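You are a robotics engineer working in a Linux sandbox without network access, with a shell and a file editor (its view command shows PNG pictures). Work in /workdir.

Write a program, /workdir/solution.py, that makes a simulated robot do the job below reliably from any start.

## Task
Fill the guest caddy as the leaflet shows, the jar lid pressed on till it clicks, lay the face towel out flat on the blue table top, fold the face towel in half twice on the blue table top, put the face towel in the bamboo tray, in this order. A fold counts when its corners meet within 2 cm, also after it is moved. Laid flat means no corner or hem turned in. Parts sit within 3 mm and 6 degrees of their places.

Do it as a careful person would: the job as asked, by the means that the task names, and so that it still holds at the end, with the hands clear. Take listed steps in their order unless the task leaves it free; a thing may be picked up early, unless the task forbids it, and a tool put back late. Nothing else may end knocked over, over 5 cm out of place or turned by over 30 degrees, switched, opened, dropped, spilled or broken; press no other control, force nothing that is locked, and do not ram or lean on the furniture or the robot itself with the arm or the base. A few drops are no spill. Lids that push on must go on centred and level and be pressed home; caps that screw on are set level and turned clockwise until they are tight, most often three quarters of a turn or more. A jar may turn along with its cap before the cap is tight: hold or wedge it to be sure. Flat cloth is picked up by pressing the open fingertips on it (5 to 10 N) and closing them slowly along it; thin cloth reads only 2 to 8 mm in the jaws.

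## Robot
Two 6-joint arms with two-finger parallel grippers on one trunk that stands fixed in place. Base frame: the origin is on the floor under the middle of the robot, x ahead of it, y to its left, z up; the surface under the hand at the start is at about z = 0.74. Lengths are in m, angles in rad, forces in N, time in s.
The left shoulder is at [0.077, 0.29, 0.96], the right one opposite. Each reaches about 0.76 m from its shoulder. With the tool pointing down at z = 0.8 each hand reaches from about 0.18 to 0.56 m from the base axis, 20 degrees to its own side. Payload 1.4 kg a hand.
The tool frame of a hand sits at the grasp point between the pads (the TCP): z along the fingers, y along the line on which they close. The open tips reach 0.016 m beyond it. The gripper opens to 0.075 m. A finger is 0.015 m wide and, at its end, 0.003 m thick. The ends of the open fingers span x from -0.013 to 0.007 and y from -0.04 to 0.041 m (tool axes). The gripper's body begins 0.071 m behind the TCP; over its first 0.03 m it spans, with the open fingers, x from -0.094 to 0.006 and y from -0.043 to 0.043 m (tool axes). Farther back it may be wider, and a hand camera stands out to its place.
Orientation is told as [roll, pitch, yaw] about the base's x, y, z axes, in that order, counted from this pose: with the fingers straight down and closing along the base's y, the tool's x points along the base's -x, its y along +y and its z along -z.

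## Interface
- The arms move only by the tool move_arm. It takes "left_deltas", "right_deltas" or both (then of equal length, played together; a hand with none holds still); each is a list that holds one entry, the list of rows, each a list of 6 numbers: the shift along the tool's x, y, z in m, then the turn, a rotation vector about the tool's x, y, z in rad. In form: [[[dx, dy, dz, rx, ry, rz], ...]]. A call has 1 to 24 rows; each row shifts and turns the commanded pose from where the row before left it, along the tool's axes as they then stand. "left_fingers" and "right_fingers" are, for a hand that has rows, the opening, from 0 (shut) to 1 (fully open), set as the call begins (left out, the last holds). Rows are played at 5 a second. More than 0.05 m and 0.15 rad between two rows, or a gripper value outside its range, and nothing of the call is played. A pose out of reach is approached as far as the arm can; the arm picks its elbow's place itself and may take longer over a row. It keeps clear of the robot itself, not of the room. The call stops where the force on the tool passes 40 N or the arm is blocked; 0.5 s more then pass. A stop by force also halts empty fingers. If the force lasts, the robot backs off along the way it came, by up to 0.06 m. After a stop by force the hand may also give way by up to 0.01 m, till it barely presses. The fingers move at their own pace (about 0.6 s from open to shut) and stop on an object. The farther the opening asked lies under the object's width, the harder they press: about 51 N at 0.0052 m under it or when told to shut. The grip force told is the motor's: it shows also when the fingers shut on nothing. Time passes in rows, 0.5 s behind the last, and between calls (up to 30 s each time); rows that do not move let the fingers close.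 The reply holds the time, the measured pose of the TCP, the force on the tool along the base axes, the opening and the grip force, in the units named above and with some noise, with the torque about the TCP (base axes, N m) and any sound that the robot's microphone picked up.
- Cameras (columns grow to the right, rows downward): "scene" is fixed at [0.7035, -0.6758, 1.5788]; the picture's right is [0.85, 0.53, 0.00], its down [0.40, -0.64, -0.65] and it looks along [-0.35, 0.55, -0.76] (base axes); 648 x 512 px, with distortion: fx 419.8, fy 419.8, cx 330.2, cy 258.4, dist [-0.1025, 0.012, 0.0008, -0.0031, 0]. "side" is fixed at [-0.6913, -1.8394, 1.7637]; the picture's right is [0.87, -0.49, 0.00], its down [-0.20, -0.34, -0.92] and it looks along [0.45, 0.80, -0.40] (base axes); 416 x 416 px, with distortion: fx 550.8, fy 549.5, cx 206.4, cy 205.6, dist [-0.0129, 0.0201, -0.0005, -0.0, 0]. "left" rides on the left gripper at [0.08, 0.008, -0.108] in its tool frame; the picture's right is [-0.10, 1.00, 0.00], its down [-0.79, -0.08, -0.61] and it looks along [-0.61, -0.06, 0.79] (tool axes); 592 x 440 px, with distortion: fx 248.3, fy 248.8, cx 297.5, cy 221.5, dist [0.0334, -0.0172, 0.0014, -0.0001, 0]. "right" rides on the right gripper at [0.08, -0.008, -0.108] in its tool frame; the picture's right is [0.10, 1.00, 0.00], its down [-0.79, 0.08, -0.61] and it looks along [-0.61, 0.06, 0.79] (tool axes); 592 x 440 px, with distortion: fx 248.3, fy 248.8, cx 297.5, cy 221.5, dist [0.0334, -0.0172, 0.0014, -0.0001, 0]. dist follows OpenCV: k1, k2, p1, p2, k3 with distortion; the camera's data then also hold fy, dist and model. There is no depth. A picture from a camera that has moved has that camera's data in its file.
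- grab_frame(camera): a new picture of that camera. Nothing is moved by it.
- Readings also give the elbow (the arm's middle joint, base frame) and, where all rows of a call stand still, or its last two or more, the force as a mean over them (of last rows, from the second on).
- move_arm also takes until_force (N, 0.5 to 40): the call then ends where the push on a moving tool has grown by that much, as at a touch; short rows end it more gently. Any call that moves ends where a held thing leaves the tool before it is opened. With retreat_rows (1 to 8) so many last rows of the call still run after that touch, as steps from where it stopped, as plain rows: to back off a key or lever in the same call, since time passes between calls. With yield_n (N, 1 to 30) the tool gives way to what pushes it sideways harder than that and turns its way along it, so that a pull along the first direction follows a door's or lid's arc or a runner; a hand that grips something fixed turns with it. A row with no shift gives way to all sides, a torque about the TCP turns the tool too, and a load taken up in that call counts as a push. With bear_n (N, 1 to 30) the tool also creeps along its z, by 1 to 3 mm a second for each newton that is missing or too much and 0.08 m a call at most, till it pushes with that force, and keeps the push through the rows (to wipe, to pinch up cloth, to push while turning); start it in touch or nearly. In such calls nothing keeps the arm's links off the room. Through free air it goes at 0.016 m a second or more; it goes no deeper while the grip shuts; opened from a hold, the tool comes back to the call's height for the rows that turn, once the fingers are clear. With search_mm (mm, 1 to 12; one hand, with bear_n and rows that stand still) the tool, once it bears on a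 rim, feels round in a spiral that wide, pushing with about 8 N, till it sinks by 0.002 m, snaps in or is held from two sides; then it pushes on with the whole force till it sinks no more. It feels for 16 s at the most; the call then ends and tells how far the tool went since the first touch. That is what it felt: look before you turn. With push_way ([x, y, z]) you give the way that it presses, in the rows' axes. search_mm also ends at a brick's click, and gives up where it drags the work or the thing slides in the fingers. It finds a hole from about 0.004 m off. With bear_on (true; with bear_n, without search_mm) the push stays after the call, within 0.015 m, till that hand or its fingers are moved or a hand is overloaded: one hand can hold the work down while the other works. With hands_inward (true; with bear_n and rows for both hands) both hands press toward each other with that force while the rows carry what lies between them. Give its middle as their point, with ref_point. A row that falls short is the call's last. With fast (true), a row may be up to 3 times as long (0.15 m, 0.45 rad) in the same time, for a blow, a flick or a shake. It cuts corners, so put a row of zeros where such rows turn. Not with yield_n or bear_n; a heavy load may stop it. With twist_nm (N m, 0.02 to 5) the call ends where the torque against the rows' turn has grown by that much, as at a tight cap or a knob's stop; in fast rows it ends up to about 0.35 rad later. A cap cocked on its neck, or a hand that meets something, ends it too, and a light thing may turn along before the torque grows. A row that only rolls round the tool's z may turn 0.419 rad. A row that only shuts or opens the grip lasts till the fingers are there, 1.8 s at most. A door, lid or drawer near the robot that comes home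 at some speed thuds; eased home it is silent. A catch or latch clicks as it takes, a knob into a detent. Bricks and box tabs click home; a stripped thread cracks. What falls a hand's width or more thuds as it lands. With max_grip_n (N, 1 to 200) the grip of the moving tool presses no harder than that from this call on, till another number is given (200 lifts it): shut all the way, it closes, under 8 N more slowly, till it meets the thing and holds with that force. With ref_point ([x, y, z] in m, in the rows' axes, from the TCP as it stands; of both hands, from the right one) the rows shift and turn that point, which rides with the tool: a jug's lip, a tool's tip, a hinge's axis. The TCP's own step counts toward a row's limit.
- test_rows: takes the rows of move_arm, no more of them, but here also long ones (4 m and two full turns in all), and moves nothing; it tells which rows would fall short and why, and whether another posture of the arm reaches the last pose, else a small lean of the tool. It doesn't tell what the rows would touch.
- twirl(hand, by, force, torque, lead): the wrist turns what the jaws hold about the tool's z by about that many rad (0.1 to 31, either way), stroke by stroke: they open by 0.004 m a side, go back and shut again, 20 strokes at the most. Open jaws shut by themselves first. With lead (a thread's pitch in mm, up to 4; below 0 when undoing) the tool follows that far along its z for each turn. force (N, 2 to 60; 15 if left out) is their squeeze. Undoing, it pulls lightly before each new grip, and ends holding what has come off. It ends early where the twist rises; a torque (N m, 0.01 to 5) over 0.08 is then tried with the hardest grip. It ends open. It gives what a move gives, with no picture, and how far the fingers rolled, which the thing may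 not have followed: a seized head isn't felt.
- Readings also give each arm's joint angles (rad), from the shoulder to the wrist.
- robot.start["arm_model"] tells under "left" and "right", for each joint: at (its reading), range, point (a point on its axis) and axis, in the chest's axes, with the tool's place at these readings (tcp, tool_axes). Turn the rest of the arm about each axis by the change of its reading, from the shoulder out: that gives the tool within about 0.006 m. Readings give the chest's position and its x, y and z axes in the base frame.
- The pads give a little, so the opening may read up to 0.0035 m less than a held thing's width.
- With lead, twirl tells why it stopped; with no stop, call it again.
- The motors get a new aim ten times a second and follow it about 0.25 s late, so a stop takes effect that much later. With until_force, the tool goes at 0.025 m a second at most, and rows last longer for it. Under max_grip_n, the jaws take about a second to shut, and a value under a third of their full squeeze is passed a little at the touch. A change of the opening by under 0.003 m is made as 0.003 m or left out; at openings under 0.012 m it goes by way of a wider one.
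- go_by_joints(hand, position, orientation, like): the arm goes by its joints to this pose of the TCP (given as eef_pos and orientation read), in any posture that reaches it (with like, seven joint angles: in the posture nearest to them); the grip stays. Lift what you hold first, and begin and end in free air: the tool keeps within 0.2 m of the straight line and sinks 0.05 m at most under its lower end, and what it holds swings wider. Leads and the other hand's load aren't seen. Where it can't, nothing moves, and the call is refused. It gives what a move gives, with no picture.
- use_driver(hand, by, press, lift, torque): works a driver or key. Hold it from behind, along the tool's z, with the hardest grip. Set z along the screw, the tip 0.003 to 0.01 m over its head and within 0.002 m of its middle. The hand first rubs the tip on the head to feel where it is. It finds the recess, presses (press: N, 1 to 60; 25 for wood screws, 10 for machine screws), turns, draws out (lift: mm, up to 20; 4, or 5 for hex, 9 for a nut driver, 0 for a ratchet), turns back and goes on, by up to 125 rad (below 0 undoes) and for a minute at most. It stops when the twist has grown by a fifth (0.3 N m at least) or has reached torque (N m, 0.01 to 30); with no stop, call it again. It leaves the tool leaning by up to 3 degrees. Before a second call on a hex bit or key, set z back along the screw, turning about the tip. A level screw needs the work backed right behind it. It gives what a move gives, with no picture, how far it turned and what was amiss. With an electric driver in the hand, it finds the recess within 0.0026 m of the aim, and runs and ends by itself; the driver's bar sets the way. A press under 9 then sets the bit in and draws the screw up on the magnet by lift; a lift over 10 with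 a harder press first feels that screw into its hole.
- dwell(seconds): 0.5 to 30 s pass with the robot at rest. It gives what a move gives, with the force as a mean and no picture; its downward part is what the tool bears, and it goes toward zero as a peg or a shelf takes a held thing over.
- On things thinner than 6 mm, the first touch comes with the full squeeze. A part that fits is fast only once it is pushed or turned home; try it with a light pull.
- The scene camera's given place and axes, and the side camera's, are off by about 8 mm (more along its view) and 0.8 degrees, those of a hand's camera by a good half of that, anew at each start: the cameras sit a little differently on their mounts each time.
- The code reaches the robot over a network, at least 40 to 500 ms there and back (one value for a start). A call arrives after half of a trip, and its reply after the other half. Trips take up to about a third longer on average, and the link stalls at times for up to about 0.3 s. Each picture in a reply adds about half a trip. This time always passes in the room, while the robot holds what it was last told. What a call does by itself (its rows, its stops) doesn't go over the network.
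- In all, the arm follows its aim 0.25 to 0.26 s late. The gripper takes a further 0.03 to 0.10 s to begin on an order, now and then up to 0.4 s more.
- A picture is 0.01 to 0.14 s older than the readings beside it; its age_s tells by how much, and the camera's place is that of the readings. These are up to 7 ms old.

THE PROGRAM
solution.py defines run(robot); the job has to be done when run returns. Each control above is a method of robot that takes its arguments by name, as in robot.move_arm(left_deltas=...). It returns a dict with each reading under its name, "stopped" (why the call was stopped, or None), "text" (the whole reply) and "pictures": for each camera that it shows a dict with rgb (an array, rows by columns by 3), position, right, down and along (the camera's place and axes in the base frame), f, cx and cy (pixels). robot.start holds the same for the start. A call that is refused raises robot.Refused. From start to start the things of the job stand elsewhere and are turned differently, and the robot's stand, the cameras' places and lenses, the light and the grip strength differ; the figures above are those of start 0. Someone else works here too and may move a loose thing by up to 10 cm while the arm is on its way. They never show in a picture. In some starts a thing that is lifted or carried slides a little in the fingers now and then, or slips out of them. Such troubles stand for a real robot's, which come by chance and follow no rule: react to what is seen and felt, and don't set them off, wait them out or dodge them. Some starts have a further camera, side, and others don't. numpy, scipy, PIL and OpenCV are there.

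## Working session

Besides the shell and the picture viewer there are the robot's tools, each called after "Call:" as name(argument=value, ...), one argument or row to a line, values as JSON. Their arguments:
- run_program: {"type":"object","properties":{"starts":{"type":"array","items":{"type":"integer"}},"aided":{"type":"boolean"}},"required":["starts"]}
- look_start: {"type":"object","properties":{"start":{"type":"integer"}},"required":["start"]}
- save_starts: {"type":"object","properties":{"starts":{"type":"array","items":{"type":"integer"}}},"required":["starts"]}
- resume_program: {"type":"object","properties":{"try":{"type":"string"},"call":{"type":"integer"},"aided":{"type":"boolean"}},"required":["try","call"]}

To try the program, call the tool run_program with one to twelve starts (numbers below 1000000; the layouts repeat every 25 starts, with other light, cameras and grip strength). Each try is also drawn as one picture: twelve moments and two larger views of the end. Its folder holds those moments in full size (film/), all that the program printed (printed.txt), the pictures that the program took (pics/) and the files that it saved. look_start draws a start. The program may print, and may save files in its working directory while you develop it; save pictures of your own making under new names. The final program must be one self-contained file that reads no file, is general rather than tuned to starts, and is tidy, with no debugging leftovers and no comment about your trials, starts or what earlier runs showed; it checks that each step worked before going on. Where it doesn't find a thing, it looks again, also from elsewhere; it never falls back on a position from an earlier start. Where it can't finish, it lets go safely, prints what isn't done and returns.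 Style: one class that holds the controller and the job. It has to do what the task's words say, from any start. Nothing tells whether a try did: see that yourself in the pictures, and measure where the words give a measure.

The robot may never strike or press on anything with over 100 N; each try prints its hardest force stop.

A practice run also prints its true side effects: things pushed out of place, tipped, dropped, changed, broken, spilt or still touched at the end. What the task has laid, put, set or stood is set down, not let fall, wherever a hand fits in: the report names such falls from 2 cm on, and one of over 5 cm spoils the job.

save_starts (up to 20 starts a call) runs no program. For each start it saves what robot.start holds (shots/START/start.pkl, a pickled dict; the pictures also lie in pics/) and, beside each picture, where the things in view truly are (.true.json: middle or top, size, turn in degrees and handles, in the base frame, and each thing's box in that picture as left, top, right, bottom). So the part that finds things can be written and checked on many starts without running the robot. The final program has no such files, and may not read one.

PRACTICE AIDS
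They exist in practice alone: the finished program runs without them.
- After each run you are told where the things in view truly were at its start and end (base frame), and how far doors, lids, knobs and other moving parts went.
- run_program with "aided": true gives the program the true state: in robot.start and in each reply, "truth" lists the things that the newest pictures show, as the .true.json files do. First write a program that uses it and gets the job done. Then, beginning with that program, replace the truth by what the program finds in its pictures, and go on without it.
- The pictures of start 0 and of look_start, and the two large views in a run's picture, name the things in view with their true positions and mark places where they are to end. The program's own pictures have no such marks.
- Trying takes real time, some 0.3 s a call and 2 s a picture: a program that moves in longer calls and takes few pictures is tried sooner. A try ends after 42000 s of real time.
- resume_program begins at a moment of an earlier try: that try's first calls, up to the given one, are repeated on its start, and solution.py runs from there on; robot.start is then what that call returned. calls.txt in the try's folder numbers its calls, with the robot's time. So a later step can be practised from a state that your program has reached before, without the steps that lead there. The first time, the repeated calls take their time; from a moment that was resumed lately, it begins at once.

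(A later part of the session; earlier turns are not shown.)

```bash
cd /workdir; ls; wc -l src/*.py; ls dev | head -100; ls runs | tail -15
```

```text
__pycache__
dev
pics
runs
shots
solution.py
src
start0
view
    29 src/00_head.py
   139 src/10_geom.py
   117 src/20_shapes.py
   318 src/30_vision.py
   259 src/35_cloth.py
   123 src/37_body.py
   219 src/50_core.py
   130 src/55_move.py
   138 src/57_plan.py
   133 src/60_find.py
   329 src/65_parts.py
   538 src/70_towel.py
    30 src/90_job.py
  2502 total
base.py
build.sh
cam.py
colstat.py
do1.txt
do2.txt
do3.txt
do4.txt
do5.txt
do6.txt
do7.txt
do8.txt
drops.py
e1.py
e2.py
e3.py
e3x.py
ed.py
errm.py
f1p.py
f2.py
firsts.py
folds.py
g2.py
g3.py
g4.py
g5.py
harness.py
hp.py
last.sh
lays.py
ld.py
lg.sh
lib.py
lk.py
looks_052.pkl
looks_053.pkl
looks_054.pkl
looks_055.pkl
mk_held.py
mk_looks.py
mk_tab.py
montage.py
pics.py
qc.py
qc_052.pkl
qc_053.pkl
qc_055.pkl
rf.sh
rh.sh
rr.sh
rs.py
rs2.py
see.sh
seq.sh
sights.py
sim.py
smoke.py
snaps.sh
spy.py
src_050
src_054
src_055
src_056
src_057
src_066
src_071
src_073
src_old_api
stack.py
t_a.py
t_arms.py
t_ch.py
t_cl.py
t_cl2.py
t_cor.py
t_dry.py
t_err.py
t_ev.py
t_f1.py
t_f1s.py
t_f2.py
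t_f3.py
t_fall.py
t_filt.py
t_fing.py
t_flat.py
t_flat2.py
t_flip.py
t_fric.py
t_full.py
t_h3.py
t_half.py
t_half2.py
t_half3.py
t_hang.py
t_heap.py
t_held.py
t_held2.py
t_held3.py
072_start301
073_start301
074_start301
075_start440
075_start444
075_start447
075_start451
075_start453
075_start456
075_start457
075_start465
075_start476
075_start481
075_start490
075_start501
```

```bash
cd /workdir; cat src/70_towel.py
```

```text
    # ------------------------------------------------------------------------ handling cloth

    def see_towel(self, points, z=CLOTH):
        """The towel's whole outline, from as many places as that takes; it is expected at points."""
        views, cloth = [], None
        for hand in ("right", "left") * 3:
            wider = points + 0.02 * unit(points - points.mean(0))
            self.park(OTHER[hand])
            self.travel({hand: self.vantage(hand, np.insert(wider, 2, TABLE, 1))}, OPENING)
            views.append(self.look(hand))
            cloth = cloth_outline(views, z)
            if cloth is None:
                points = self.towel_place() + [0.03, 0.15 * (len(views) % 3 - 1)]
            elif cloth.seen.mean() < 0.985:
                beyond = cloth.points[~cloth.seen][::5]
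                points = np.vstack([beyond + 0.02 * unit(beyond - cloth.middle), cloth.points[::60]])
            elif len(views) < 2 and all(neat_corners(cloth, lie) is None for lie in (FLAT, HALF, QUARTER)):
                points = cloth.points[::20]
            else:
                break
        if cloth is None:
            raise Trouble("cannot find the towel")
        low, high = cloth.points.min(0), cloth.points.max(0)
        self.heap = solid(at((low + high) / 2, TABLE), np.eye(3), (*(high - low) / 2, 0.04))
        return cloth

    def towel_place(self):
        """Corners of the freest square for the flat towel: near left, near right, far right and
        far left."""
        solids, best = self.solids(), (-np.inf, None)
        columns = [Record(**{**vars(box), "half": box.half + 0.1 * UP}) for box in solids]
        square = TOWEL * SQUARE
        sheet = block(square[1:3, 0] + [0.0, DRAG / 2], square[2:, 1], (0.0, 0.0), 0.02)
        camera = block((-0.025, 0.045), (0.21, 0.26), (0.075, 0.075))   # as the left side is taken
        shoulders = np.array([self.arms[hand].points[0, :2] for hand in HANDS + HANDS[::-1]])
        edge = self.table_front or self.things["tray"].p[0] - SHAPES["tray"].size[0]
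        front = max(edge + 0.01, STAND.half[0] + 0.03)
        wanted = [0.025 if box is self.leaflet else 0.02 + 1.3 * box.half[2] for box in solids]
        for x, y, yaw in product(front + np.arange(0.15, 0.24, 0.005), np.arange(-0.3, 0.15, 0.007),
                                 (0.0, -0.1, 0.1, -0.2)):
            turn = yawed(yaw).T
            corners = square @ turn[:2, :2] + [x, y]
            far = norm(corners - shoulders).max()
            near = corners[:, 0].min()
            value = min(near - front, 0.022) + 0.15 * min(near, 0.28) - 0.4 * max(far - 0.62, 0.0) \
                - 0.01 * far - 0.04 * abs(yaw)
            if value > best[0]:
                room = gaps(sheet @ turn + [x, y, CLOTH], columns)
                value -= (0.4 * np.maximum(wanted - room, 0) + 2 * np.maximum(0.008 - room, 0)).sum()
                value -= 0.5 * max(0.01 - gaps(camera @ turn + [x, y, CLOTH], solids).min(), 0)
                best = max(best, (value, corners), key=lambda option: option[0])
        return best[1]

    def tip(self, hand):
        p, axes = self.pose(hand)
        return p + axes @ TIP

    def attitude(self, hand):
        """Yaw, pitch and roll of a hand."""
        p, axes = self.pose(hand)
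        yaw, roll, back = Rotation.from_matrix(axes @ DOWN).as_euler("ZXY")
        return np.array([self.facing(hand, p, yaw), -back, roll])

    def facing(self, hand, p, yaw):
        """The same yaw, counted within half a turn of the arm's bearing."""
        return self.bearing(hand, p) + wrap(yaw - self.bearing(hand, p))

    def off_tray(self, points):
        """How far each of the points lies outside the tray's rim."""
        tray = self.things["tray"]
        return np.abs((points - tray.p[:2]) @ tray.axes[:2, :2]).max(1) - SHAPES["tray"].size[0]

    def astride_rim(self, pose, opening):
        """Whether the tray's rim would be between the ends of the open fingers, or under one."""
        p, axes = pose
        off = self.off_tray((p + axes @ TIP + np.outer([-0.5, 0.5], opening * axes[:, 1]))[:, :2])
        return off.min() < 0.007 and off.max() > -0.017

    def spot(self, hand, corners, tip, yaw, roll=0.0, opening=PINCH, pitches=PITCHES, but=()):
        """The fingers' ends at a place by some corners, the hand as upright as can be; or None."""
        yaw = self.facing(hand, tip, yaw)
        for pitch in sorted(pitches, key=abs):
            pose = tip_at(tip, tool_axes(yaw, pitch, roll))
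            if not self.astride_rim(pose, opening + 0.008) \
                    and self.room(hand, pose, opening, 0.04, self.solids(*but)) > 0.006:
                return Record(corners=[Record(**vars(corner)) for corner in corners], tip=tip,
                              attitude=np.array([yaw, pitch, roll]),
                              choices=(yaw, roll, opening, pitches, but),
                              cost=abs(pitch) + 0.1 * abs(yaw - self.bearing(hand, tip)))
        return None

    def aloft(self, hand, tips, attitudes):
        """Poses with the fingers' ends at the tips, leaning where the arm needs it."""
        def pose(i, lean):
            across = turned_left(unit(tips[i][:2] - self.arms[hand].points[0, :2]))
            return tip_at(tips[i], rot(-lean * at(across, 0.0)) @ tool_axes(*attitudes[i]))

        def least_lean(i):
            leans = sorted(np.arange(-0.6, 1.5, 0.1), key=abs)
            for solids in (self.solids("tray"), []):
                for lean in leans:
                    if self.room(hand, pose(i, lean), 0.01, 0.0, solids) > 0.005:
                        return lean
            return 0.0

        leans = np.array([least_lean(i) for i in range(len(tips))])
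        slope = 0.1 * np.abs(np.arange(len(tips))[:, None] - np.arange(len(tips)))
        leans = np.maximum((leans - slope).max(1), 0.0) + np.minimum((leans + slope).min(1), 0.0)
        return [pose(i, lean) for i, lean in enumerate(leans)]

    def carry(self, lines, attitudes, step, **options):
        """Takes the fingers' ends along lines of as many points, in step with each other, while
        each hand turns evenly to an attitude."""
        lines = {hand: np.array([self.tip(hand), *line]) for hand, line in lines.items()}
        turns = {hand: (self.attitude(hand), attitudes[hand]) for hand in lines}
        run = np.cumsum([0.0, *np.max([norm(np.diff(line, axis=0)) for line in lines.values()], 0)])
        count = max(run[-1] / step, *(norm(last - first) / 0.12 for first, last in turns.values()))
        shares = np.linspace(0.0, 1.0, int(count) + 2)[1:]
        stop = self.move({hand: self.aloft(
            hand, np.column_stack([np.interp(shares * run[-1], run, values) for values in line.T]),
            turns[hand][0] + np.outer(shares, turns[hand][1] - turns[hand][0]))
            for hand, line in lines.items()}, step=0.07, **options)
        if stop:
            raise Trouble(stop)

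    def sight(self, spots, finder, opening=PINCH):
        """Looks at the spots' corners from just above, and moves the spots along with them.  Gives
        the last view."""
        for _ in range(2):
            self.travel({hand: self.aloft(
                hand, [at(np.mean([c.xy + INSET * c.inward for c in spot.corners], 0), CLOTH + 0.055)],
                [spot.attitude * [1, 1, 0]])[0] for hand, spot in spots.items()}, opening)
            moved = 0.0
            for hand, spot in spots.items():
                view, shifts = self.look(hand), []
                for corner in spot.corners:
                    with suppress(Trouble):
                        shifts.append(finder(view, corner) - corner.xy)
                if not shifts:
                    raise Trouble("the towel is not where it was seen")
                agree = norm(shifts[0] - shifts[-1]) < 0.018
                shift = np.mean(shifts, 0) if agree else min(shifts, key=norm)
                spot.tip, moved = spot.tip + at(shift, 0.0), max(moved, norm(shift))
                for corner in spot.corners:
                    corner.xy = corner.xy + shift
                spot.attitude = (self.spot(hand, spot.corners, spot.tip, *spot.choices) or spot).attitude
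            if moved < 0.015:
                break
        return view

    def press_on(self, poses, opening, force, over):
        """Sets open fingers down at poses, from a well found place so high over them."""
        if any(self.astride_rim(pose, opening) for pose in poses.values()):
            raise Trouble("the towel is too close to the tray's rim")
        self.move({hand: [raised(pose, 0.04), raised(pose, over)] for hand, pose in poses.items()},
                  step=0.02, fingers=dict.fromkeys(poses, opening))
        for hand, pose in poses.items():
            self.settle(hand, raised(pose, over), 0.0015, 2)
        stop = self.move({hand: [pose] for hand, pose in poses.items()}, step=0.008, press=force,
                         rest=1)
        if stop:
            raise Trouble(stop)

    def holds_cloth(self, hand, layers=1):
        return SQUEEZED[layers] < self.reading[hand + "_opening"] < 0.026

    def pinch(self, spots, finder=near_corner, tries=3, opening=PINCH):
        """Presses the open fingers on the cloth and shuts them; after a miss, farther in."""
        for _ in range(tries):
            self.sight(spots, finder, opening)
            poses = {hand: pose_of(spot) for hand, spot in spots.items()}
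            self.press_on(poses, opening, 6.0, 0.03)
            self.grip(dict.fromkeys(spots, 0.0), max_grip_n=50.0)
            self.move({hand: [raised(pose, 0.015)] for hand, pose in poses.items()}, step=0.01)
            spots = {hand: spot for hand, spot in spots.items() if not self.holds_cloth(hand)}
            if not spots:
                return
            self.withdraw(spots)
            for spot in spots.values():
                spot.tip = spot.tip + at(0.006 * np.mean([c.inward for c in spot.corners], 0), 0.0)
        raise Trouble("missed the towel")

    def scoop(self, corner, inward, along, layers):
        """The right hand takes all layers at an edge, so far along it from a corner.  It leans, so
        that one finger slides under them from outside as the other comes down on them.  Gives the
        hand's yaw and pitch, and the way from the corner to the fingers."""
        hand, sign, stages = "right", np.sign(inward[1]), SCOOPS[layers]
        opening, roll, depth, height = stages[0]
        spot = self.spot(hand, [Record(xy=corner, inward=unit(inward + unit(along)))],
                         at(corner + along + depth * inward, TABLE + height),
                         heading(sign * inward) - np.pi / 2, sign * roll, opening, but=["tray"])
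        if spot is None:
            raise Trouble("no way to take the towel's edge")
        self.park("left")
        self.sight({hand: spot}, partial(square_corner, z=TABLE + 0.002 + layers * LAYER / 2), OPENING)
        self.press_on({hand: pose_of(spot)}, opening, 7.0, 0.004 + layers * LAYER)
        corner = spot.corners[0].xy
        for opening, roll, depth, height in stages[1:]:
            pose = tip_at(at(corner + along + depth * inward, TABLE + height),
                          tool_axes(*spot.attitude[:2], sign * roll))
            q = reach(self.true_arm(hand), *pose)[0]
            way = q + self.give(hand, q, -7.0 * UP) - self.aims[hand]
            shares = [0.5, 1.0, 1.0] if opening else [0.4, 0.8, 1.0, 1.0, 1.0]
            stop = self.play({hand: self.aims[hand] + np.outer(shares, way)}, {hand: opening},
                             max_grip_n=50.0)
            if stop and SLIPPED not in stop:   # loose cloth may come and go between open fingers
                break
        if stop or not self.holds_cloth(hand, layers):
            self.let_slip({hand: -depth * inward}, 0.8 * stages[0][0])
            raise Trouble(stop or "missed a layer of the towel")
        return spot.attitude[:2], self.tip(hand)[:2] - corner

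    def let_slip(self, outwards, opening=0.03):
        """Opens the fingers a little and draws them off the cloth, so far outwards and then up."""
        self.grip(dict.fromkeys(outwards, opening), rows=2)
        self.carry({hand: [self.tip(hand) + at(share * way, rise)
                           for share, rise in ((0.45, 0.003), (1.0, 0.015), (1.3, 0.06))]
                    for hand, way in outwards.items()},
                   {hand: self.attitude(hand) for hand in outwards}, 0.009)

    def withdraw(self, hands):
        """Opens the fingers and lifts the hands clear of the cloth."""
        self.grip(dict.fromkeys(hands, PINCH), rows=2)
        self.move({hand: [self.lifted(hand, self.pose(hand), 0.84)] for hand in hands}, step=0.02)

    def put_cloth_down(self, square, ends=HANDS):
        """Draws out over the square what still hangs from the hands, and lets go of it; ends
        tells which hand goes to the near left corner and which to the near right."""
        hanging = [hand for hand in HANDS if self.holds_cloth(hand) and self.tip(hand)[2] > TABLE + 0.04]
        lines, ahead = {}, unit(square[3] - square[0])
        for hand, corner in zip(ends, corners_of(square)):
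            # Cloth that hangs from one corner is drawn on the slant, which squares one of its hems.
            way, most = (ahead, 0.24) if len(hanging) > 1 else (1.13 * corner.inward - 0.2 * ahead, 0.34)
            xy, z = corner.xy + 0.04 * corner.inward, self.tip(hand)[2]
            far = next((far for far in np.arange(min(z - TABLE, most), 0.0, -0.02)
                        if norm(xy + far * way - self.arms[hand].points[0, :2]) < 0.68), 0.0)
            lines[hand] = [at(xy + far * way, z), at(xy, TABLE + 0.02)]
        with suppress(Trouble):
            if hanging:
                self.carry({hand: lines[hand] for hand in hanging},
                           {hand: self.attitude(hand) * [1, 0, 0] for hand in hanging}, 0.02)
        with suppress(Trouble):
            self.withdraw(HANDS)

    # ------------------------------------------------------------------------ spreading the towel

    def take_spot(self, hand, corner, twist, inset=INSET, but=()):
        return self.spot(hand, [corner], at(corner.xy + inset * corner.inward, CLOTH),
                         heading(corner.inward) + SIDE[hand] * twist, but=but)

    def put_spot(self, hand, corner, twist):
        """Where a hand that took a corner with this twist has it just above its place."""
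        yaw = heading(corner.inward) + SIDE[hand] * twist
        shutting = yawed(yaw)[:2, 1]
        across = np.sign(shutting @ corner.inward) * shutting
        tip = at(corner.xy + (INSET + 0.003) * corner.inward + BITE * across, TABLE + 0.015)
        spot = self.spot(hand, [corner], tip, yaw, opening=0.025)
        return spot and Record(**vars(spot), outward=-0.018 * across)

    def pair(self, options):
        """The cheapest of each hand's options that keep the arms apart on their way; or None."""
        shares = np.linspace(0.0, 1.0, 4)
< truncated lines 264-288 >
...                                          cost=cost + take.cost + put.cost + 0.3 * over))
            plans.append(self.pair(options))
        return min(filter(None, plans), key=plan_cost, default=None)

    def best_lay(self, found, square):
        """The plan for the hem that is the surest and the easiest to take; or None."""
        best = (4.0, None)
        for hem in found[:6]:
            plan = hem.doubt < best[0] - 0.2 and self.plan_lay(hem, square)
            if plan and hem.doubt + 0.4 * plan_cost(plan) < best[0]:
                best = hem.doubt + 0.4 * plan_cost(plan), plan
        return best[1]

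    def lay(self, plan, square):
        """Lifts the towel by a hem till it hangs, and draws it out on the table towards the robot."""
        takes, puts = ({hand: getattr(plan[hand], end) for hand in HANDS} for end in ("take", "put"))
        ahead = unit(square[3] - square[0])
        lengths = {hand: (square[3] - puts[hand].tip[:2]) @ ahead for hand in HANDS}

        def over(hand, far, height):
            return at(puts[hand].tip[:2] + far * ahead, TABLE + height)

        beyond = next((far for far in np.arange(DRAG + 0.025, 0.02, -0.01) if all(
            norm((over(hand, lengths[hand] + far, 0.0) - self.arms[hand].points[0])[:2]) < 0.695
            for hand in HANDS)), 0.02)
        self.pinch(takes)
        lines = swung([self.tip(hand) for hand in HANDS], [over(hand, 0.12, 0.0) for hand in HANDS],
                      (0.0, 0.3, 0.65, 1.0))
        tops = {hand: np.array([(self.bearing(hand, over(hand, 0.3, 0.0)) + 2 * put.attitude[0]) / 3,
                                0.0, 0.0]) for hand, put in puts.items()}
        self.carry({hand: [*map(at, line, TABLE + np.array([0.06, 0.11, 0.15, 0.19])),
                           over(hand, 0.2, 0.33), over(hand, lengths[hand] + beyond, 0.31)]
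                    for hand, line in zip(HANDS, lines)}, tops, 0.025, rest=6)
        self.carry({hand: [over(hand, *station) for station in (
            (length + beyond, length + 0.025), (length + beyond - 0.005, length + 0.01),
            (length + beyond - 0.105, length - 0.035), (0.05, 0.04), (0.02, 0.02), (0.0, 0.015))]
            for hand, length in lengths.items()}, {hand: puts[hand].attitude for hand in HANDS}, 0.02)
        self.let_slip({hand: put.outward for hand, put in puts.items()})

    def tug(self, corners, square, height, inset=INSET + 0.004, end=None):
        """Lifts the towel so high by the first of the corners that a hand can take, and draws it
        to an end of the square's near side, by default that hand's own.  Gives that hand."""
        for corner in corners:
            hands = sorted(HANDS, key=lambda hand: norm(self.arms[hand].points[0, :2] - corner.xy))
            takes = [(take.cost + TWISTS[twist] + hands.index(hand), hand, take)
                     for hand, twist in product(hands, TWISTS)
                     if (take := self.take_spot(hand, corner, twist, inset, ["tray"]))]
            if takes:
                _, hand, take = min(takes, key=lambda option: option[0])
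                self.tried.append(corner.xy)
                self.park(OTHER[hand])
                self.pinch({hand: take})
                xy, middle = self.tip(hand)[:2], square.mean(0)
                yaw = self.bearing(hand, middle) if height > 0.1 else take.attitude[0]
                self.carry({hand: [at(xy + share * height * (middle - xy), TABLE + rise * height)
                                   for share, rise in ((0.8, 0.4), (2.0, 1.0))]},
                           {hand: np.array([yaw, 0.0, 0.0])}, 0.025)
                self.put_cloth_down(square, HANDS[::1 if end in (None, hand) else -1])
                return hand
        raise Trouble("no way to take the towel")

    def times_tried(self, xy):
        return sum(norm(xy - place) < 0.04 for place in self.tried)

    def shake_out(self, cloth, square, avoided, inset=INSET + 0.004):
        """Lets the towel hang from a corner that lies far from a place, and draws it out anew."""
        corners = cloth_corners(cloth) + [Record(xy=xy, inward=unit(cloth.middle - xy), doubt=3.0)
                                          for xy in cloth.points[::80]]
        corners.sort(key=lambda c: c.doubt + 2 * self.times_tried(c.xy) - 10 * norm(c.xy - avoided))
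        self.tried = [self.tip(self.tug(corners, square, 0.36, inset))[:2]]

    def spread_out(self, cloth, square):
        """One step towards a flat towel: lays it out by a hem, draws in a hem that is too far off,
        or shakes it out by the end that trailed, which is a true corner as a rule."""
        share, found = cloth.area / TOWEL ** 2, hems(cloth)
        for hem in found:   # what has left the towel far from flat was rather a crease than a hem
            hem.doubt += self.times_tried(hem.middle) * np.interp(share, [0.8, 0.93], [2.1, 0.25])
        found.sort(key=lambda hem: hem.doubt)
        near = [hem for hem in found[:2] if hem.doubt < 2.0
                and unit(hem.ends[1].xy - hem.ends[0].xy) @ unit(square[1] - square[0]) > 0.5]
        plan = self.best_lay(found, square)
        if plan:
            self.tried.append(np.mean([plan[hand].take.corners[0].xy for hand in HANDS], 0))
            self.lay(plan, square)
            self.tried += 2 * [square[:2].mean(0)]
        elif near:
            self.tried.append(near[0].middle)
            hand, corner = max(zip(HANDS, near[0].ends),
                               key=lambda end: norm(self.arms[end[0]].points[0, :2] - end[1].xy))
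            self.tug([corner], square, 0.05, end=hand)
        elif len(self.tried) > 2 and share < 0.56:   # it lies doubled
            self.shake_out(cloth, square, self.tried[-1], DEEP)
        else:
            self.shake_out(cloth, square, self.tried[-1] if self.tried else cloth.middle)

    # ------------------------------------------------------------------------ folding the towel

    def crease_place(self, square):
        """The middle of the first crease and the way from there to the hems: close to the tray,
        and turned where the right hand needs that to get round the left end."""
        rim = self.things["tray"].p[1] + SHAPES["tray"].size[1]
        ahead = yawed(np.clip(2.5 * (rim + 0.34), 0.0, 0.3))[:2, 0]
        corner = [max(square[:2, 0].min(), STAND.half[0] + 0.15) + TOWEL * ahead[1],
                  max(rim + 0.045 - 0.075 * ahead[1], -0.36)]
        return corner + TOWEL / 2 * turned_left(ahead), ahead

    def side_spot(self, hand, near, far, inward):
        """Where a hand draws up a ridge across the middle of the side between two corners."""
        middle, away = (near.xy + far.xy) / 2, unit(far.xy - near.xy)
        ends = [Record(xy=middle + sign * 0.151 * away, inward=end.inward)
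                for sign, end in ((-1, near), (1, far))]
        for inset, twist in SIDE_HOLDS:
            spot = self.spot(hand, ends, at(middle + inset * inward + 0.002 * away, CLOTH),
                             heading(inward) + SLANT + twist, pitches=(0.3, 0.45, 0.6, 0.7))
            if spot:
                return spot
        raise Trouble("no way to take the towel's side")

    def fold_once(self, flat, square):
        """Both hands lift the towel by the middles of its sides and lay it down doubled, its
        crease towards the robot.  Gives the corners where it is to be expected."""
        corners, across = corners_of(flat), leftwards(flat)
        spots = {"left": self.side_spot("left", corners[0], corners[3], -across),
                 "right": self.side_spot("right", corners[1], corners[2], across)}
        self.pinch(spots, square_corner, 1, 0.04)
        if any(self.reading[hand + "_opening"] > 0.0065 for hand in HANDS):
            raise Trouble("the towel is pleated between the fingers")
        span = norm(self.tip("left") - self.tip("right"))
        crease, ahead = self.crease_place(square)
        left = turned_left(ahead)

        def along(*stations):
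            return {hand: [at(crease + SIDE[hand] * span / 2 * left + far * ahead, TABLE + height)
                           for far, height in stations] for hand in HANDS}

        def leaning(roll):
            return {hand: np.array([heading(ahead) - SIDE[hand] * np.pi / 2, spot.attitude[1],
                                    SIDE[hand] * roll]) for hand, spot in spots.items()}

        lines = swung([self.tip(hand) for hand in HANDS],
                      [line[0] for line in along((0.235, 0.0)).values()], (0.0, 0.0, 0.3, 0.65, 1.0))
        self.carry({hand: [*map(at, line, TABLE + np.array([0.06, 0.15, 0.165, 0.165, 0.165]))]
                    for hand, line in zip(HANDS, lines)}, leaning(0.2), 0.015, rest=6)
        self.carry(along((0.225, 0.15), (0.155, 0.118), (0.118, 0.1)), leaning(0.55), 0.012)
        self.carry(along((0.058, 0.045), (0.03, 0.024), (0.005, 0.016)), leaning(0.7), 0.012)
        self.let_slip({hand: -0.025 * ahead + SIDE[hand] * 0.012 * left for hand in HANDS})
        return crease + TOWEL / 2 * np.array([left, -left, ahead - left, ahead + left])

    def fold_again(self, half, square):
        """The right hand turns the left half of the doubled towel over onto the right half."""
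        hand, left = "right", leftwards(half)
        ahead = -turned_left(left)
        attitude, grip = self.scoop(half[3], -left, -0.05 * ahead, 2)
        bite, beside = -grip @ left, grip @ ahead
        goal, start = Record(xy=half[2], inward=unit(left - ahead)), self.tip(hand)

        def arc(shares):
            end = at(goal.xy + (beside + 0.001) * ahead + SHORT * left, TABLE + 0.02)
            return [start + share * (end - start) + 0.095 * np.sin(np.pi * share) * UP
                    for share in shares]

        def leaning(roll):
            return {hand: np.array([*attitude, roll])}

        put_roll = next((roll for roll in np.arange(0.85, 0.35, -0.1) if self.room(
            hand, tip_at(arc([1.0])[0], tool_axes(*leaning(roll)[hand])), 0.024, 0.0,
            self.solids()) > 0.003), 0.35)
        self.carry({hand: arc(np.linspace(0.05, 0.5, 10))}, leaning(0.25), 0.015)
        goal.xy = square_corner(self.look(hand), goal, HALF.level)
        self.carry({hand: arc(np.linspace(0.55, 1.0, 10))}, leaning(put_roll), 0.012)
        self.let_slip({hand: -(bite + 0.004) * left}, 0.024)
        return goal.xy + TOWEL / 2 * np.array([left - ahead, -ahead, 0 * ahead, left])

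    def layer_gap(self, quarter, lie):
        """The way from where the outermost layers of the folded towel end to the corner of its top
        layer, at the corner where they are free."""
        quarter = np.roll(quarter, 2 - min(lie.free), 0)
        spot = self.spot("right", [corners_of(quarter)[2]], at(quarter.mean(0), lie.level),
                         heading(leftwards(quarter)) - np.pi / 2, but=["tray"])
        if spot is None:
            raise Trouble("no way to look at the towel's corners")
        view = self.sight({"right": spot}, partial(square_corner, z=lie.level + 0.002), OPENING)
        return top_corner(view, spot.corners[0], lie.level + 0.009) - spot.corners[0].xy

    def put_in_tray(self, quarter, square):
        """Lifts the folded towel by its open side and draws it out in the tray."""
        hand, above = "right", self.things["tray"].p + [-0.07, 0.0, 0.22]
        self.travel({hand: self.lifted(hand, (above, tool_axes(0.0, 0.1)), 0.0)}, OPENING)
        if "tray" not in self.look(hand).landmarks:
            del self.things["tray"]
            self.find(["tray"], [hand])
        tray, inward = self.things["tray"], leftwards(quarter)
        ahead, left = yawed(wrap(heading(tray.axes[:, 0]), np.pi / 2) - np.pi / 2)[:2, :2].T
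        (yaw, pitch), grip = self.scoop(quarter[2], inward, ALONG * turned_left(inward), 4)
        bite, beside = grip @ inward, grip @ turned_left(inward)
        hanging, end = 0.15 - bite, tray.p[:2] + (0.078 - beside) * ahead + (bite - 0.075) * left
        self.carry({hand: [self.tip(hand) + at(far * inward, height) for far, height in
                           ((0.02, 0.06), (0.07, hanging + 0.01), (0.09, hanging + 0.06))]},
                   {hand: np.array([yaw, pitch, 0.22])}, 0.015)

        def lead(stations, roll, step, **options):
            if not self.holds_cloth(hand, 4):
                raise Trouble("a layer of the towel has slipped out")
            self.carry({hand: [at(end + share * hanging * left, TABLE + height)
                               for share, height in stations]},
                       {hand: np.array([heading(ahead), pitch, roll])}, step, **options)

        lead([(1.12, hanging + 0.06)], 0.3, 0.02, rest=3)
        lead([(1.12, hanging + 0.03), (0.87, 0.92 * hanging), (0.38, 0.48 * hanging), (0.13, 0.035),
              (0.0, 0.027)], PUT_ROLL, 0.012)
        self.let_slip({hand: -0.04 * left}, 0.055)
        return tray.p[:2] + 0.17 * SQUARE

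    def in_place(self, cloth, lie, slack):
        """Whether the towel is in the tray when stored, and else wholly on the table."""
        off = self.off_tray(cloth.points)
        if lie is STORED:
            return off.max() < 0.003 + slack
        overhang = (self.table_front or 0.0) - cloth.points[:, 0].min()
        return max(overhang - 0.005, -off.min()) < 4 * slack + 0.01 * (lie is not FLAT)

    def do_towel(self):
        """Looks after each step whether the towel lies as it should.  A step that has left it as it
        was is tried again; where it has come to lie otherwise, all begins anew."""
        lies, steps = (FLAT, HALF, QUARTER, STORED), (self.fold_once, self.fold_again, self.put_in_tray)
        square = self.towel_place()
        points, done, tries = square + [0.04, 0.0], 0, 0
        for look in range(LOOKS):
            lie, slack = lies[done], 0.0002 * max(look - LOOKS / 2, 0)
            try:
                cloth = self.see_towel(points, lie.level)
                points, corners = cloth.points[::20], neat_corners(cloth, lie, slack)
                tries += 1
                if (corners is not None and self.in_place(cloth, lie, slack) and tries < 5
                        and (not lie.gap or norm(self.layer_gap(corners, lie)) < lie.gap + slack)):
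                    if lie is STORED:
                        return
                    self.tried = []
                    points = steps[done](corners, square)
                    done, tries = done + 1, 0
                    continue
                points = square = self.towel_place()
                done, tries = 0, 0
                if lie is FLAT:
                    self.spread_out(cloth, square)
                else:   # by the corner at which its layers are free
                    self.shake_out(cloth, square, cloth.middle + [-0.1 if 2 in lie.free else 0.1, 0.1], DEEP)
            except Trouble as trouble:
                print("Towel:", trouble)
                self.put_cloth_down(square)
        raise Trouble("the towel is not folded and in the tray")
```

```bash
cd /workdir; sed -n 260,292p src/70_towel.py; cat src/35_cloth.py
```

```text
    def pair(self, options):
        """The cheapest of each hand's options that keep the arms apart on their way; or None."""
        shares = np.linspace(0.0, 1.0, 4)
        for plan in sorted((dict(zip(options, choice)) for choice in product(*options.values())),
                           key=plan_cost):
            takes, puts = ([getattr(plan[hand], end) for hand in HANDS] for end in ("take", "put"))
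            lines = swung([spot.tip for spot in takes], [spot.tip for spot in puts], shares)
            if all(self.apart({hand: tip_at(at(line[i], CLOTH), tool_axes(
                    *take.attitude + share * (put.attitude - take.attitude)))
                    for hand, line, take, put in zip(HANDS, lines, takes, puts)}, PINCH) > 0.02
                   for i, share in enumerate(shares)):
                return plan
        return None

    def plan_lay(self, hem, square):
        """How the hands take a hem and lay it along the near side of the square; or None.  With
        its ends the other way round, the towel is turned over."""
        plans = []
        for over in (0, 1):
            options = {hand: [] for hand in HANDS}
            for hand, end, goal in zip(HANDS, np.roll(hem.ends, over), corners_of(square)):
                for twist, cost in TWISTS.items():
                    take = self.take_spot(hand, end, twist + over * np.pi / 2)
                    put = take and self.put_spot(hand, goal, twist)
                    if put:
                        cost *= max(1.0, end.turn / 1.6)
                        options[hand].append(Record(take=take, put=put,
                                                    cost=cost + take.cost + put.cost + 0.3 * over))
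            plans.append(self.pair(options))
        return min(filter(None, plans), key=plan_cost, default=None)

    def best_lay(self, found, square):


# ---------------------------------------------------------------------------- cloth

TOWEL = 0.295           # length of a hem
CLOTH = TABLE + 0.004   # level of a single layer
LAYER = 0.006           # how much each layer adds where the cloth lies loosely
PINCH = 0.042           # opening of the fingers as they come down on cloth
INSET = 0.017           # how far inside a corner they come down
DEEP = 0.075            # the same where both are to stand on the top layer, and take that alone
BITE = 0.017            # how much cloth the inner finger draws in as they shut across an edge
DRAG = 0.06             # how far the towel is dragged as it is laid, which unrolls its far hem
SLANT = 0.28
PUT_ROLL = 0.5
SHORT = 0.019           # how far short of the lower edge the fingers end the second fold
ALONG = 0.06            # how far from its hems the folded towel is held
LOOKS = 80              # how often the towel is looked at before the job is given up
SQUARE = np.array([[-0.5, 0.5], [-0.5, -0.5], [0.5, -0.5], [0.5, 0.5]])   # from the near left corner
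EDGE = 0.016            # least fall in brightness at a layer's edge
SQUEEZED = {1: 0.0018, 2: 0.0031, 4: 0.007}   # least opening of jaws that hold so many layers
# The stages in which a hand scoops up an edge of so many layers: its opening and roll, and how far
# inside the edge and how high over the table the middle of its fingers' ends is.
SCOOPS = {2: ((0.048, 0.25, 0.015, 0.006), (0.0, 0.25, 0.045, 0.0076)),
          4: ((0.07, 0.19, 0.026, 0.0066), (0.045, 0.31, 0.039, 0.007), (0.028, 0.52, 0.049, 0.007),
              (0.0, 0.52, 0.057, 0.01))}
# Turns of a hand from the way that leads into a corner, each with its cost.  The fingers shut
# square to a hem, since on the slant the weave gives; best across the hem that is lifted.
TWISTS = {-0.8: 0.0, 2.35: 0.1, 0.8: 1.2, -2.35: 1.3}
# How far inside the middle of a side a hand may take it, and how far turned; the best first.
SIDE_HOLDS = sorted(product((0.025, 0.035, 0.045), np.linspace(-0.6, 0.6, 9)),
                    key=lambda hold: hold[0] + 0.05 * abs(hold[1]))
# How the towel lies when flat, folded once, folded twice and stored: its sides, by how much they may
# be too short and too long, how far its outline may stray from them, how far its layers may end
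# apart at the corners where they are free, and the level of its edges.
Lie = namedtuple("Lie", "sides short long stray free gap level")
FLAT = Lie((TOWEL, TOWEL), 0.015, 0.03, 0.0095, {}, None, CLOTH)
HALF = Lie((TOWEL, 0.147), 0.013, 0.012, 0.014, {2: 0.016, 3: 0.016}, None, CLOTH + 0.003)
QUARTER = Lie((0.15, 0.15), 0.02, 0.025, 0.016, {2: 0.019}, 0.018, CLOTH + 0.008)
STORED = Lie((0.15, 0.15), 0.025, 0.022, 0.018, {1: 0.019}, 0.018, CLOTH + 0.012)
PLAN = np.moveaxis(np.mgrid[0.08:0.9:0.001, -0.7:0.5:0.001], 0, -1)


def plan_map(views, images, z):
    """The views' images laid on the level z and blended, and where any view shows that level."""
    coarse = np.dstack([PLAN[2::5, 2::5], np.full_like(PLAN[2::5, 2::5, 0], z)])
    total, weight = np.zeros((2,) + PLAN.shape[:2], np.float32)
    for view, image in zip(views, images):
        pixels, far = (cv2.resize(values.astype(np.float32), PLAN.shape[1::-1])
                       for values in (project(view, coarse), norm(coarse - view.place)))
        shown = 1 - cv2.dilate(view.own, np.ones((7, 7), np.uint8)).astype(np.float32)
        shown[:2] = shown[-2:] = shown[:, :2] = shown[:, -2:] = 0.0
        trust = sample(shown, pixels) / far ** 8
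        total += trust * sample(image.astype(np.float32), pixels)
        weight += trust
    return total / np.maximum(weight, 1e-6), weight > 0


def straight_edge(before, after):
    """The ends of the longest straight line at which one map gives way to the other along x."""
    change = cv2.blur(np.roll(before, 5, 0) * np.roll(after, -5, 0), (3, 5))[:, ::4]
    points = PLAN[:, ::4][(change > 0.4) & (change == maximum_filter1d(change, 15, 0))]
    best = points[:0]
    for yaw in np.arange(-0.6, 0.6, 0.01):
        across = points @ yawed(yaw)[:2, 0]
        counts, limits = np.histogram(across, np.arange(-0.3, 1.2, 0.004))
        mine = points[np.abs(across - limits[np.argmax(counts[1:] + counts[:-1]) + 1]) < 0.005]
        best = max(best, mine, key=len)
    if len(best) < 25:
        return None
    middle, way = line_through(best[np.argsort(best[:, 1])])
    return middle + np.percentile((best - middle) @ way, [2, 98])[:, None] * way


def cloth_outline(views, z=CLOTH):
    """The towel's outline on the table, anticlockwise and a point a millimetre, or None.

    It holds what all views agree on, which leaves out cloth that only stands in the line of
    sight.  seen tells for each point whether the views show what lies beyond it.
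    """
    share, known = np.ones(PLAN.shape[:2], np.float32), np.zeros(PLAN.shape[:2], bool)
    for view in views:
        near = cv2.dilate(colour_mask(view, ["towel"]), np.ones((5, 5), np.uint8)) > 0.5
        yellow, shown = plan_map([view], [np.clip(-view.blue - view.red, 0, 1) * near], z)
        share, known = np.where(shown, np.minimum(share, yellow), share), known | shown
    mask = cv2.GaussianBlur(share * known, (0, 0), 1.0) > 0.5
    mask = cv2.morphologyEx(mask.astype(np.uint8), cv2.MORPH_OPEN, np.ones((3, 3), np.uint8))
    contours = cv2.findContours(mask, cv2.RETR_EXTERNAL, cv2.CHAIN_APPROX_NONE)[0]
    contour = max(contours, key=cv2.contourArea, default=None)
    if contour is None or cv2.contourArea(contour) < 1500:
        return None
    points = PLAN[0, 0] + 0.001 * gaussian_filter1d(contour[:, 0, ::-1].astype(float), 1.5, axis=0,
                                                    mode="wrap")
    area = cv2.contourArea(points.astype(np.float32), oriented=True)
    points = resampled(points if area > 0 else points[::-1], 0.001)[0]
    known = cv2.erode(known.astype(np.uint8), np.ones((9, 9), np.uint8))
    i, j = np.round((points - PLAN[0, 0]) / 0.001).astype(int).T
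    return Record(points=points, seen=known[i, j] > 0, area=abs(area), middle=points.mean(0))


def line_through(points):
    """A point on the line that fits the points best, and its way from the first to the last."""
    middle = points.mean(0)
    way = np.linalg.svd(points - middle, full_matrices=False)[2][0]
    return middle, way * np.sign(way @ (points[-1] - points[0]))


def crossing(line, other):
    (p, way), (q, other_way) = line, other
    normal = turned_left(other_way)
    return p + way * ((q - p) @ normal) / (way @ normal)


def bends(cloth, arm=18):
    """How far the outline turns to the left at each point, judged over arm millimetres."""
    ahead = np.roll(cloth.points, -arm, 0) - cloth.points
    behind = cloth.points - np.roll(cloth.points, arm, 0)
    return np.arctan2((turned_left(behind) * ahead).sum(1), (behind * ahead).sum(1))


def cloth_corners(cloth):
    """The outline's sharp corners in their order, each with the way that leads into the cloth
    and a doubt that it is a true corner which lies flat and alone."""
    turn, wide, corners = bends(cloth), bends(cloth, 45), []
    for i in np.flatnonzero((turn > 0.7) & (turn == maximum_filter1d(turn, 31, mode="wrap"))):
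        around = np.arange(i - 30, i + 31) % len(turn)
        if cloth.seen[around[18:-18]].all():
            points = cloth.points[around]
            inward = unit(unit(points[0] - points[30]) + unit(points[-1] - points[30]))
            doubt = 2 * max(0.0, 1.2 - turn[i], turn[i] - 2.0) + 2 * max(0.0, 1.3 - wide[i])
            corners.append(Record(index=i, xy=points[30], inward=inward, doubt=doubt, turn=turn[i]))
    return corners


def hems(cloth):
    """Pairs of corners that may be the ends of a hem, in the outline's order, each with a doubt."""
    corners, turn, found = cloth_corners(cloth), bends(cloth), []
    for a, b in permutations(corners, 2):
        between = np.arange(a.index, a.index + (b.index - a.index) % len(turn)) % len(turn)
        extra = 0.001 * len(between) - TOWEL
        if abs(extra) < 0.07:
            doubt = (0.8 * (a.doubt + b.doubt) + max(40 * extra, -20 * extra - 0.2, 0.0)
                     + 1.5 * max(0.0, turn[between[20:-20]].max() - 0.3))
            found.append(Record(ends=(a, b), middle=(a.xy + b.xy) / 2, doubt=doubt))
    return found


def near_corner(view, corner):
    """A sharp corner of a single layer, as a near view shows it."""
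    cloth = cloth_outline([view])
    if cloth is not None:
        misfit, xy = min(((norm(c.xy - corner.xy) + 0.015 * (c.doubt + norm(c.inward - corner.inward)),
                           tuple(c.xy)) for c in cloth_corners(cloth)), default=(np.inf, None))
        if misfit < 0.055:
            return np.array(xy)
        if norm(cloth.points - corner.xy).min() < 0.012:
            return corner.xy
    raise Trouble("the towel is not where it was seen")


def square_corner(view, corner, z=CLOTH):
    """Where the outermost edges of all layers would meet at a corner, as a near view shows it."""
    cloth, xy = cloth_outline([view], z), corner.xy
    sides = unit(corner.inward + np.outer([1.0, -1.0], turned_left(corner.inward)))
    for window in (0.08, 0.06, 0.05):
        local = np.empty((0, 2)) if cloth is None else (cloth.points[cloth.seen] - xy) @ sides.T
        local = local[(np.abs(local) < window).all(1)]
        if len(local) < 50:
            raise Trouble("the towel is not where it was seen")
        xy = xy + np.percentile(local, 8, axis=0) @ sides
    return xy


def top_corner(view, corner, z):
    """The corner of the top layer, near that of all layers.  Its edges are the innermost lines at
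    which the cloth gets suddenly darker."""
    shade = np.log(view.rgb[..., :2] + 4).mean(-1) + np.minimum(-view.blue - view.red, 0.5)
    sides = unit(corner.inward + np.outer([1.0, -1.0], turned_left(corner.inward)))
    along, slants = np.arange(0.008, 0.032, 0.001), np.linspace(-0.45, 0.45, 11)
    local = np.array([0.012, 0.012])
    for i in (1, 0, 1):
        across, steps = np.arange(-0.015, (0.028, 0.05)[i], 0.0005), []
        for slant in slants:
            grid = (corner.xy + (across[:, None] + slant * (along - 0.02))[..., None] * sides[i]
                    + (local[1 - i] + along)[:, None] * sides[1 - i])
            strip = sample(shade, project(view, np.insert(grid, 2, z, -1)))
            steps.append(np.percentile(gaussian_filter1d(strip, 2.0, 0, 1), 30, 1))
        step = np.max(steps, 0)
        sharp = step - np.minimum(np.roll(step, 8), np.roll(step, -8)).clip(0.0) > EDGE
        k = max(np.flatnonzero(sharp & (step == maximum_filter1d(step, 9))), default=30)
        local[i] = across[k] - 0.014 * slants[np.argmax(steps, 0)[k]] * (across[k] > 0.008)
    return corner.xy + local @ sides


def quadrangle(cloth):
    """The four straight sides that fit the outline: their corners in order, and for each corner
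    how far the cloth stays away from it; misfit is how far the outline strays from the sides."""
    points = cloth.points
    corners = cv2.boxPoints(cv2.minAreaRect((points * 1000).astype(np.float32))) / 1000.0
    corners = corners[np.argsort([heading(corner - cloth.middle) for corner in corners])]
    for _ in range(3):
        ways = np.roll(corners, -1, 0) - corners
        along = ((points[:, None] - corners) * ways).sum(-1) / norm(ways) ** 2
        off = np.abs(((points[:, None] - corners) * turned_left(unit(ways))).sum(-1))
        sides = []
        for i in range(4):
            mine = (off.argmin(1) == i) & (np.abs(along[:, i] - 0.5) < 0.42) & cloth.seen
            if mine.sum() < 30:
                return None
            sides.append(line_through(points[mine]))
        corners = np.array([crossing(sides[i - 1], sides[i]) for i in range(4)])
    corners = np.roll(corners, -np.argmin(corners @ [1.0, -1.0]), 0)
    return Record(corners=corners, sides=norm(np.roll(corners, -1, 0) - corners),
                  missing=norm(points[:, None] - corners).min(0),
                  misfit=off.min(1)[cloth.seen].max())


def corners_of(points):
    """The corners of a rectangle, each with the way that halves its angle."""
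    inward = unit(unit(np.roll(points, 1, 0) - points) + unit(np.roll(points, -1, 0) - points))
    return [Record(xy=xy, inward=way, turn=np.pi / 2) for xy, way in zip(points, inward)]


def leftwards(corners):
    """The way from the right side of a towel to its left."""
    return unit(corners[0] - corners[1] + corners[3] - corners[2])


def raggedness(cloth, corners, i):
    """How far the layers seem to end apart at a corner, by what is missing of that corner and by
    the steps in its outline."""
    sides = unit(corners[[i - 1, (i + 1) % 4]] - corners[i])
    local = (cloth.points - corners[i]) @ np.linalg.inv(sides)
    local = local[(np.abs(local) < 0.045).all(1)]
    hull = cv2.convexHull(local.astype(np.float32))
    step = max(cv2.pointPolygonTest(hull, point, True) for point in local.tolist())
    return (local - local.min(0)).sum(1).min() + 2 * step


def neat_corners(cloth, lie, slack=0.0):
    """The corners, from near left by way of near right, of a towel that lies neatly so; else None."""
    shape = quadrangle(cloth)
    if (shape is None or cloth.seen.mean() < 0.9 or shape.misfit > lie.stray + slack
            or shape.missing.max() > 1.2 * lie.stray + slack):
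        return None
    extra = shape.sides - np.tile(lie.sides, 2)
    if (extra.min() < -lie.short - slack or extra.max() > lie.long + slack
            or any(raggedness(cloth, shape.corners, i) > most + slack for i, most in lie.free.items())):
        return None
    return shape.corners


def swung(first, last, shares):
    """The two ends of a hem on their way from one place to another, at shares of that way."""
    (a, b), (c, d), shares = np.array(first)[:, :2], np.array(last)[:, :2], np.array(shares)
    angles = heading(b - a) + shares * wrap(heading(d - c) - heading(b - a))
    lengths = norm(b - a) + shares * (norm(d - c) - norm(b - a))
    half = (lengths / 2 * np.array([np.cos(angles), np.sin(angles)])).T
    middles = (a + b + np.outer(shares, c + d - a - b)) / 2
    return middles - half, middles + half
```

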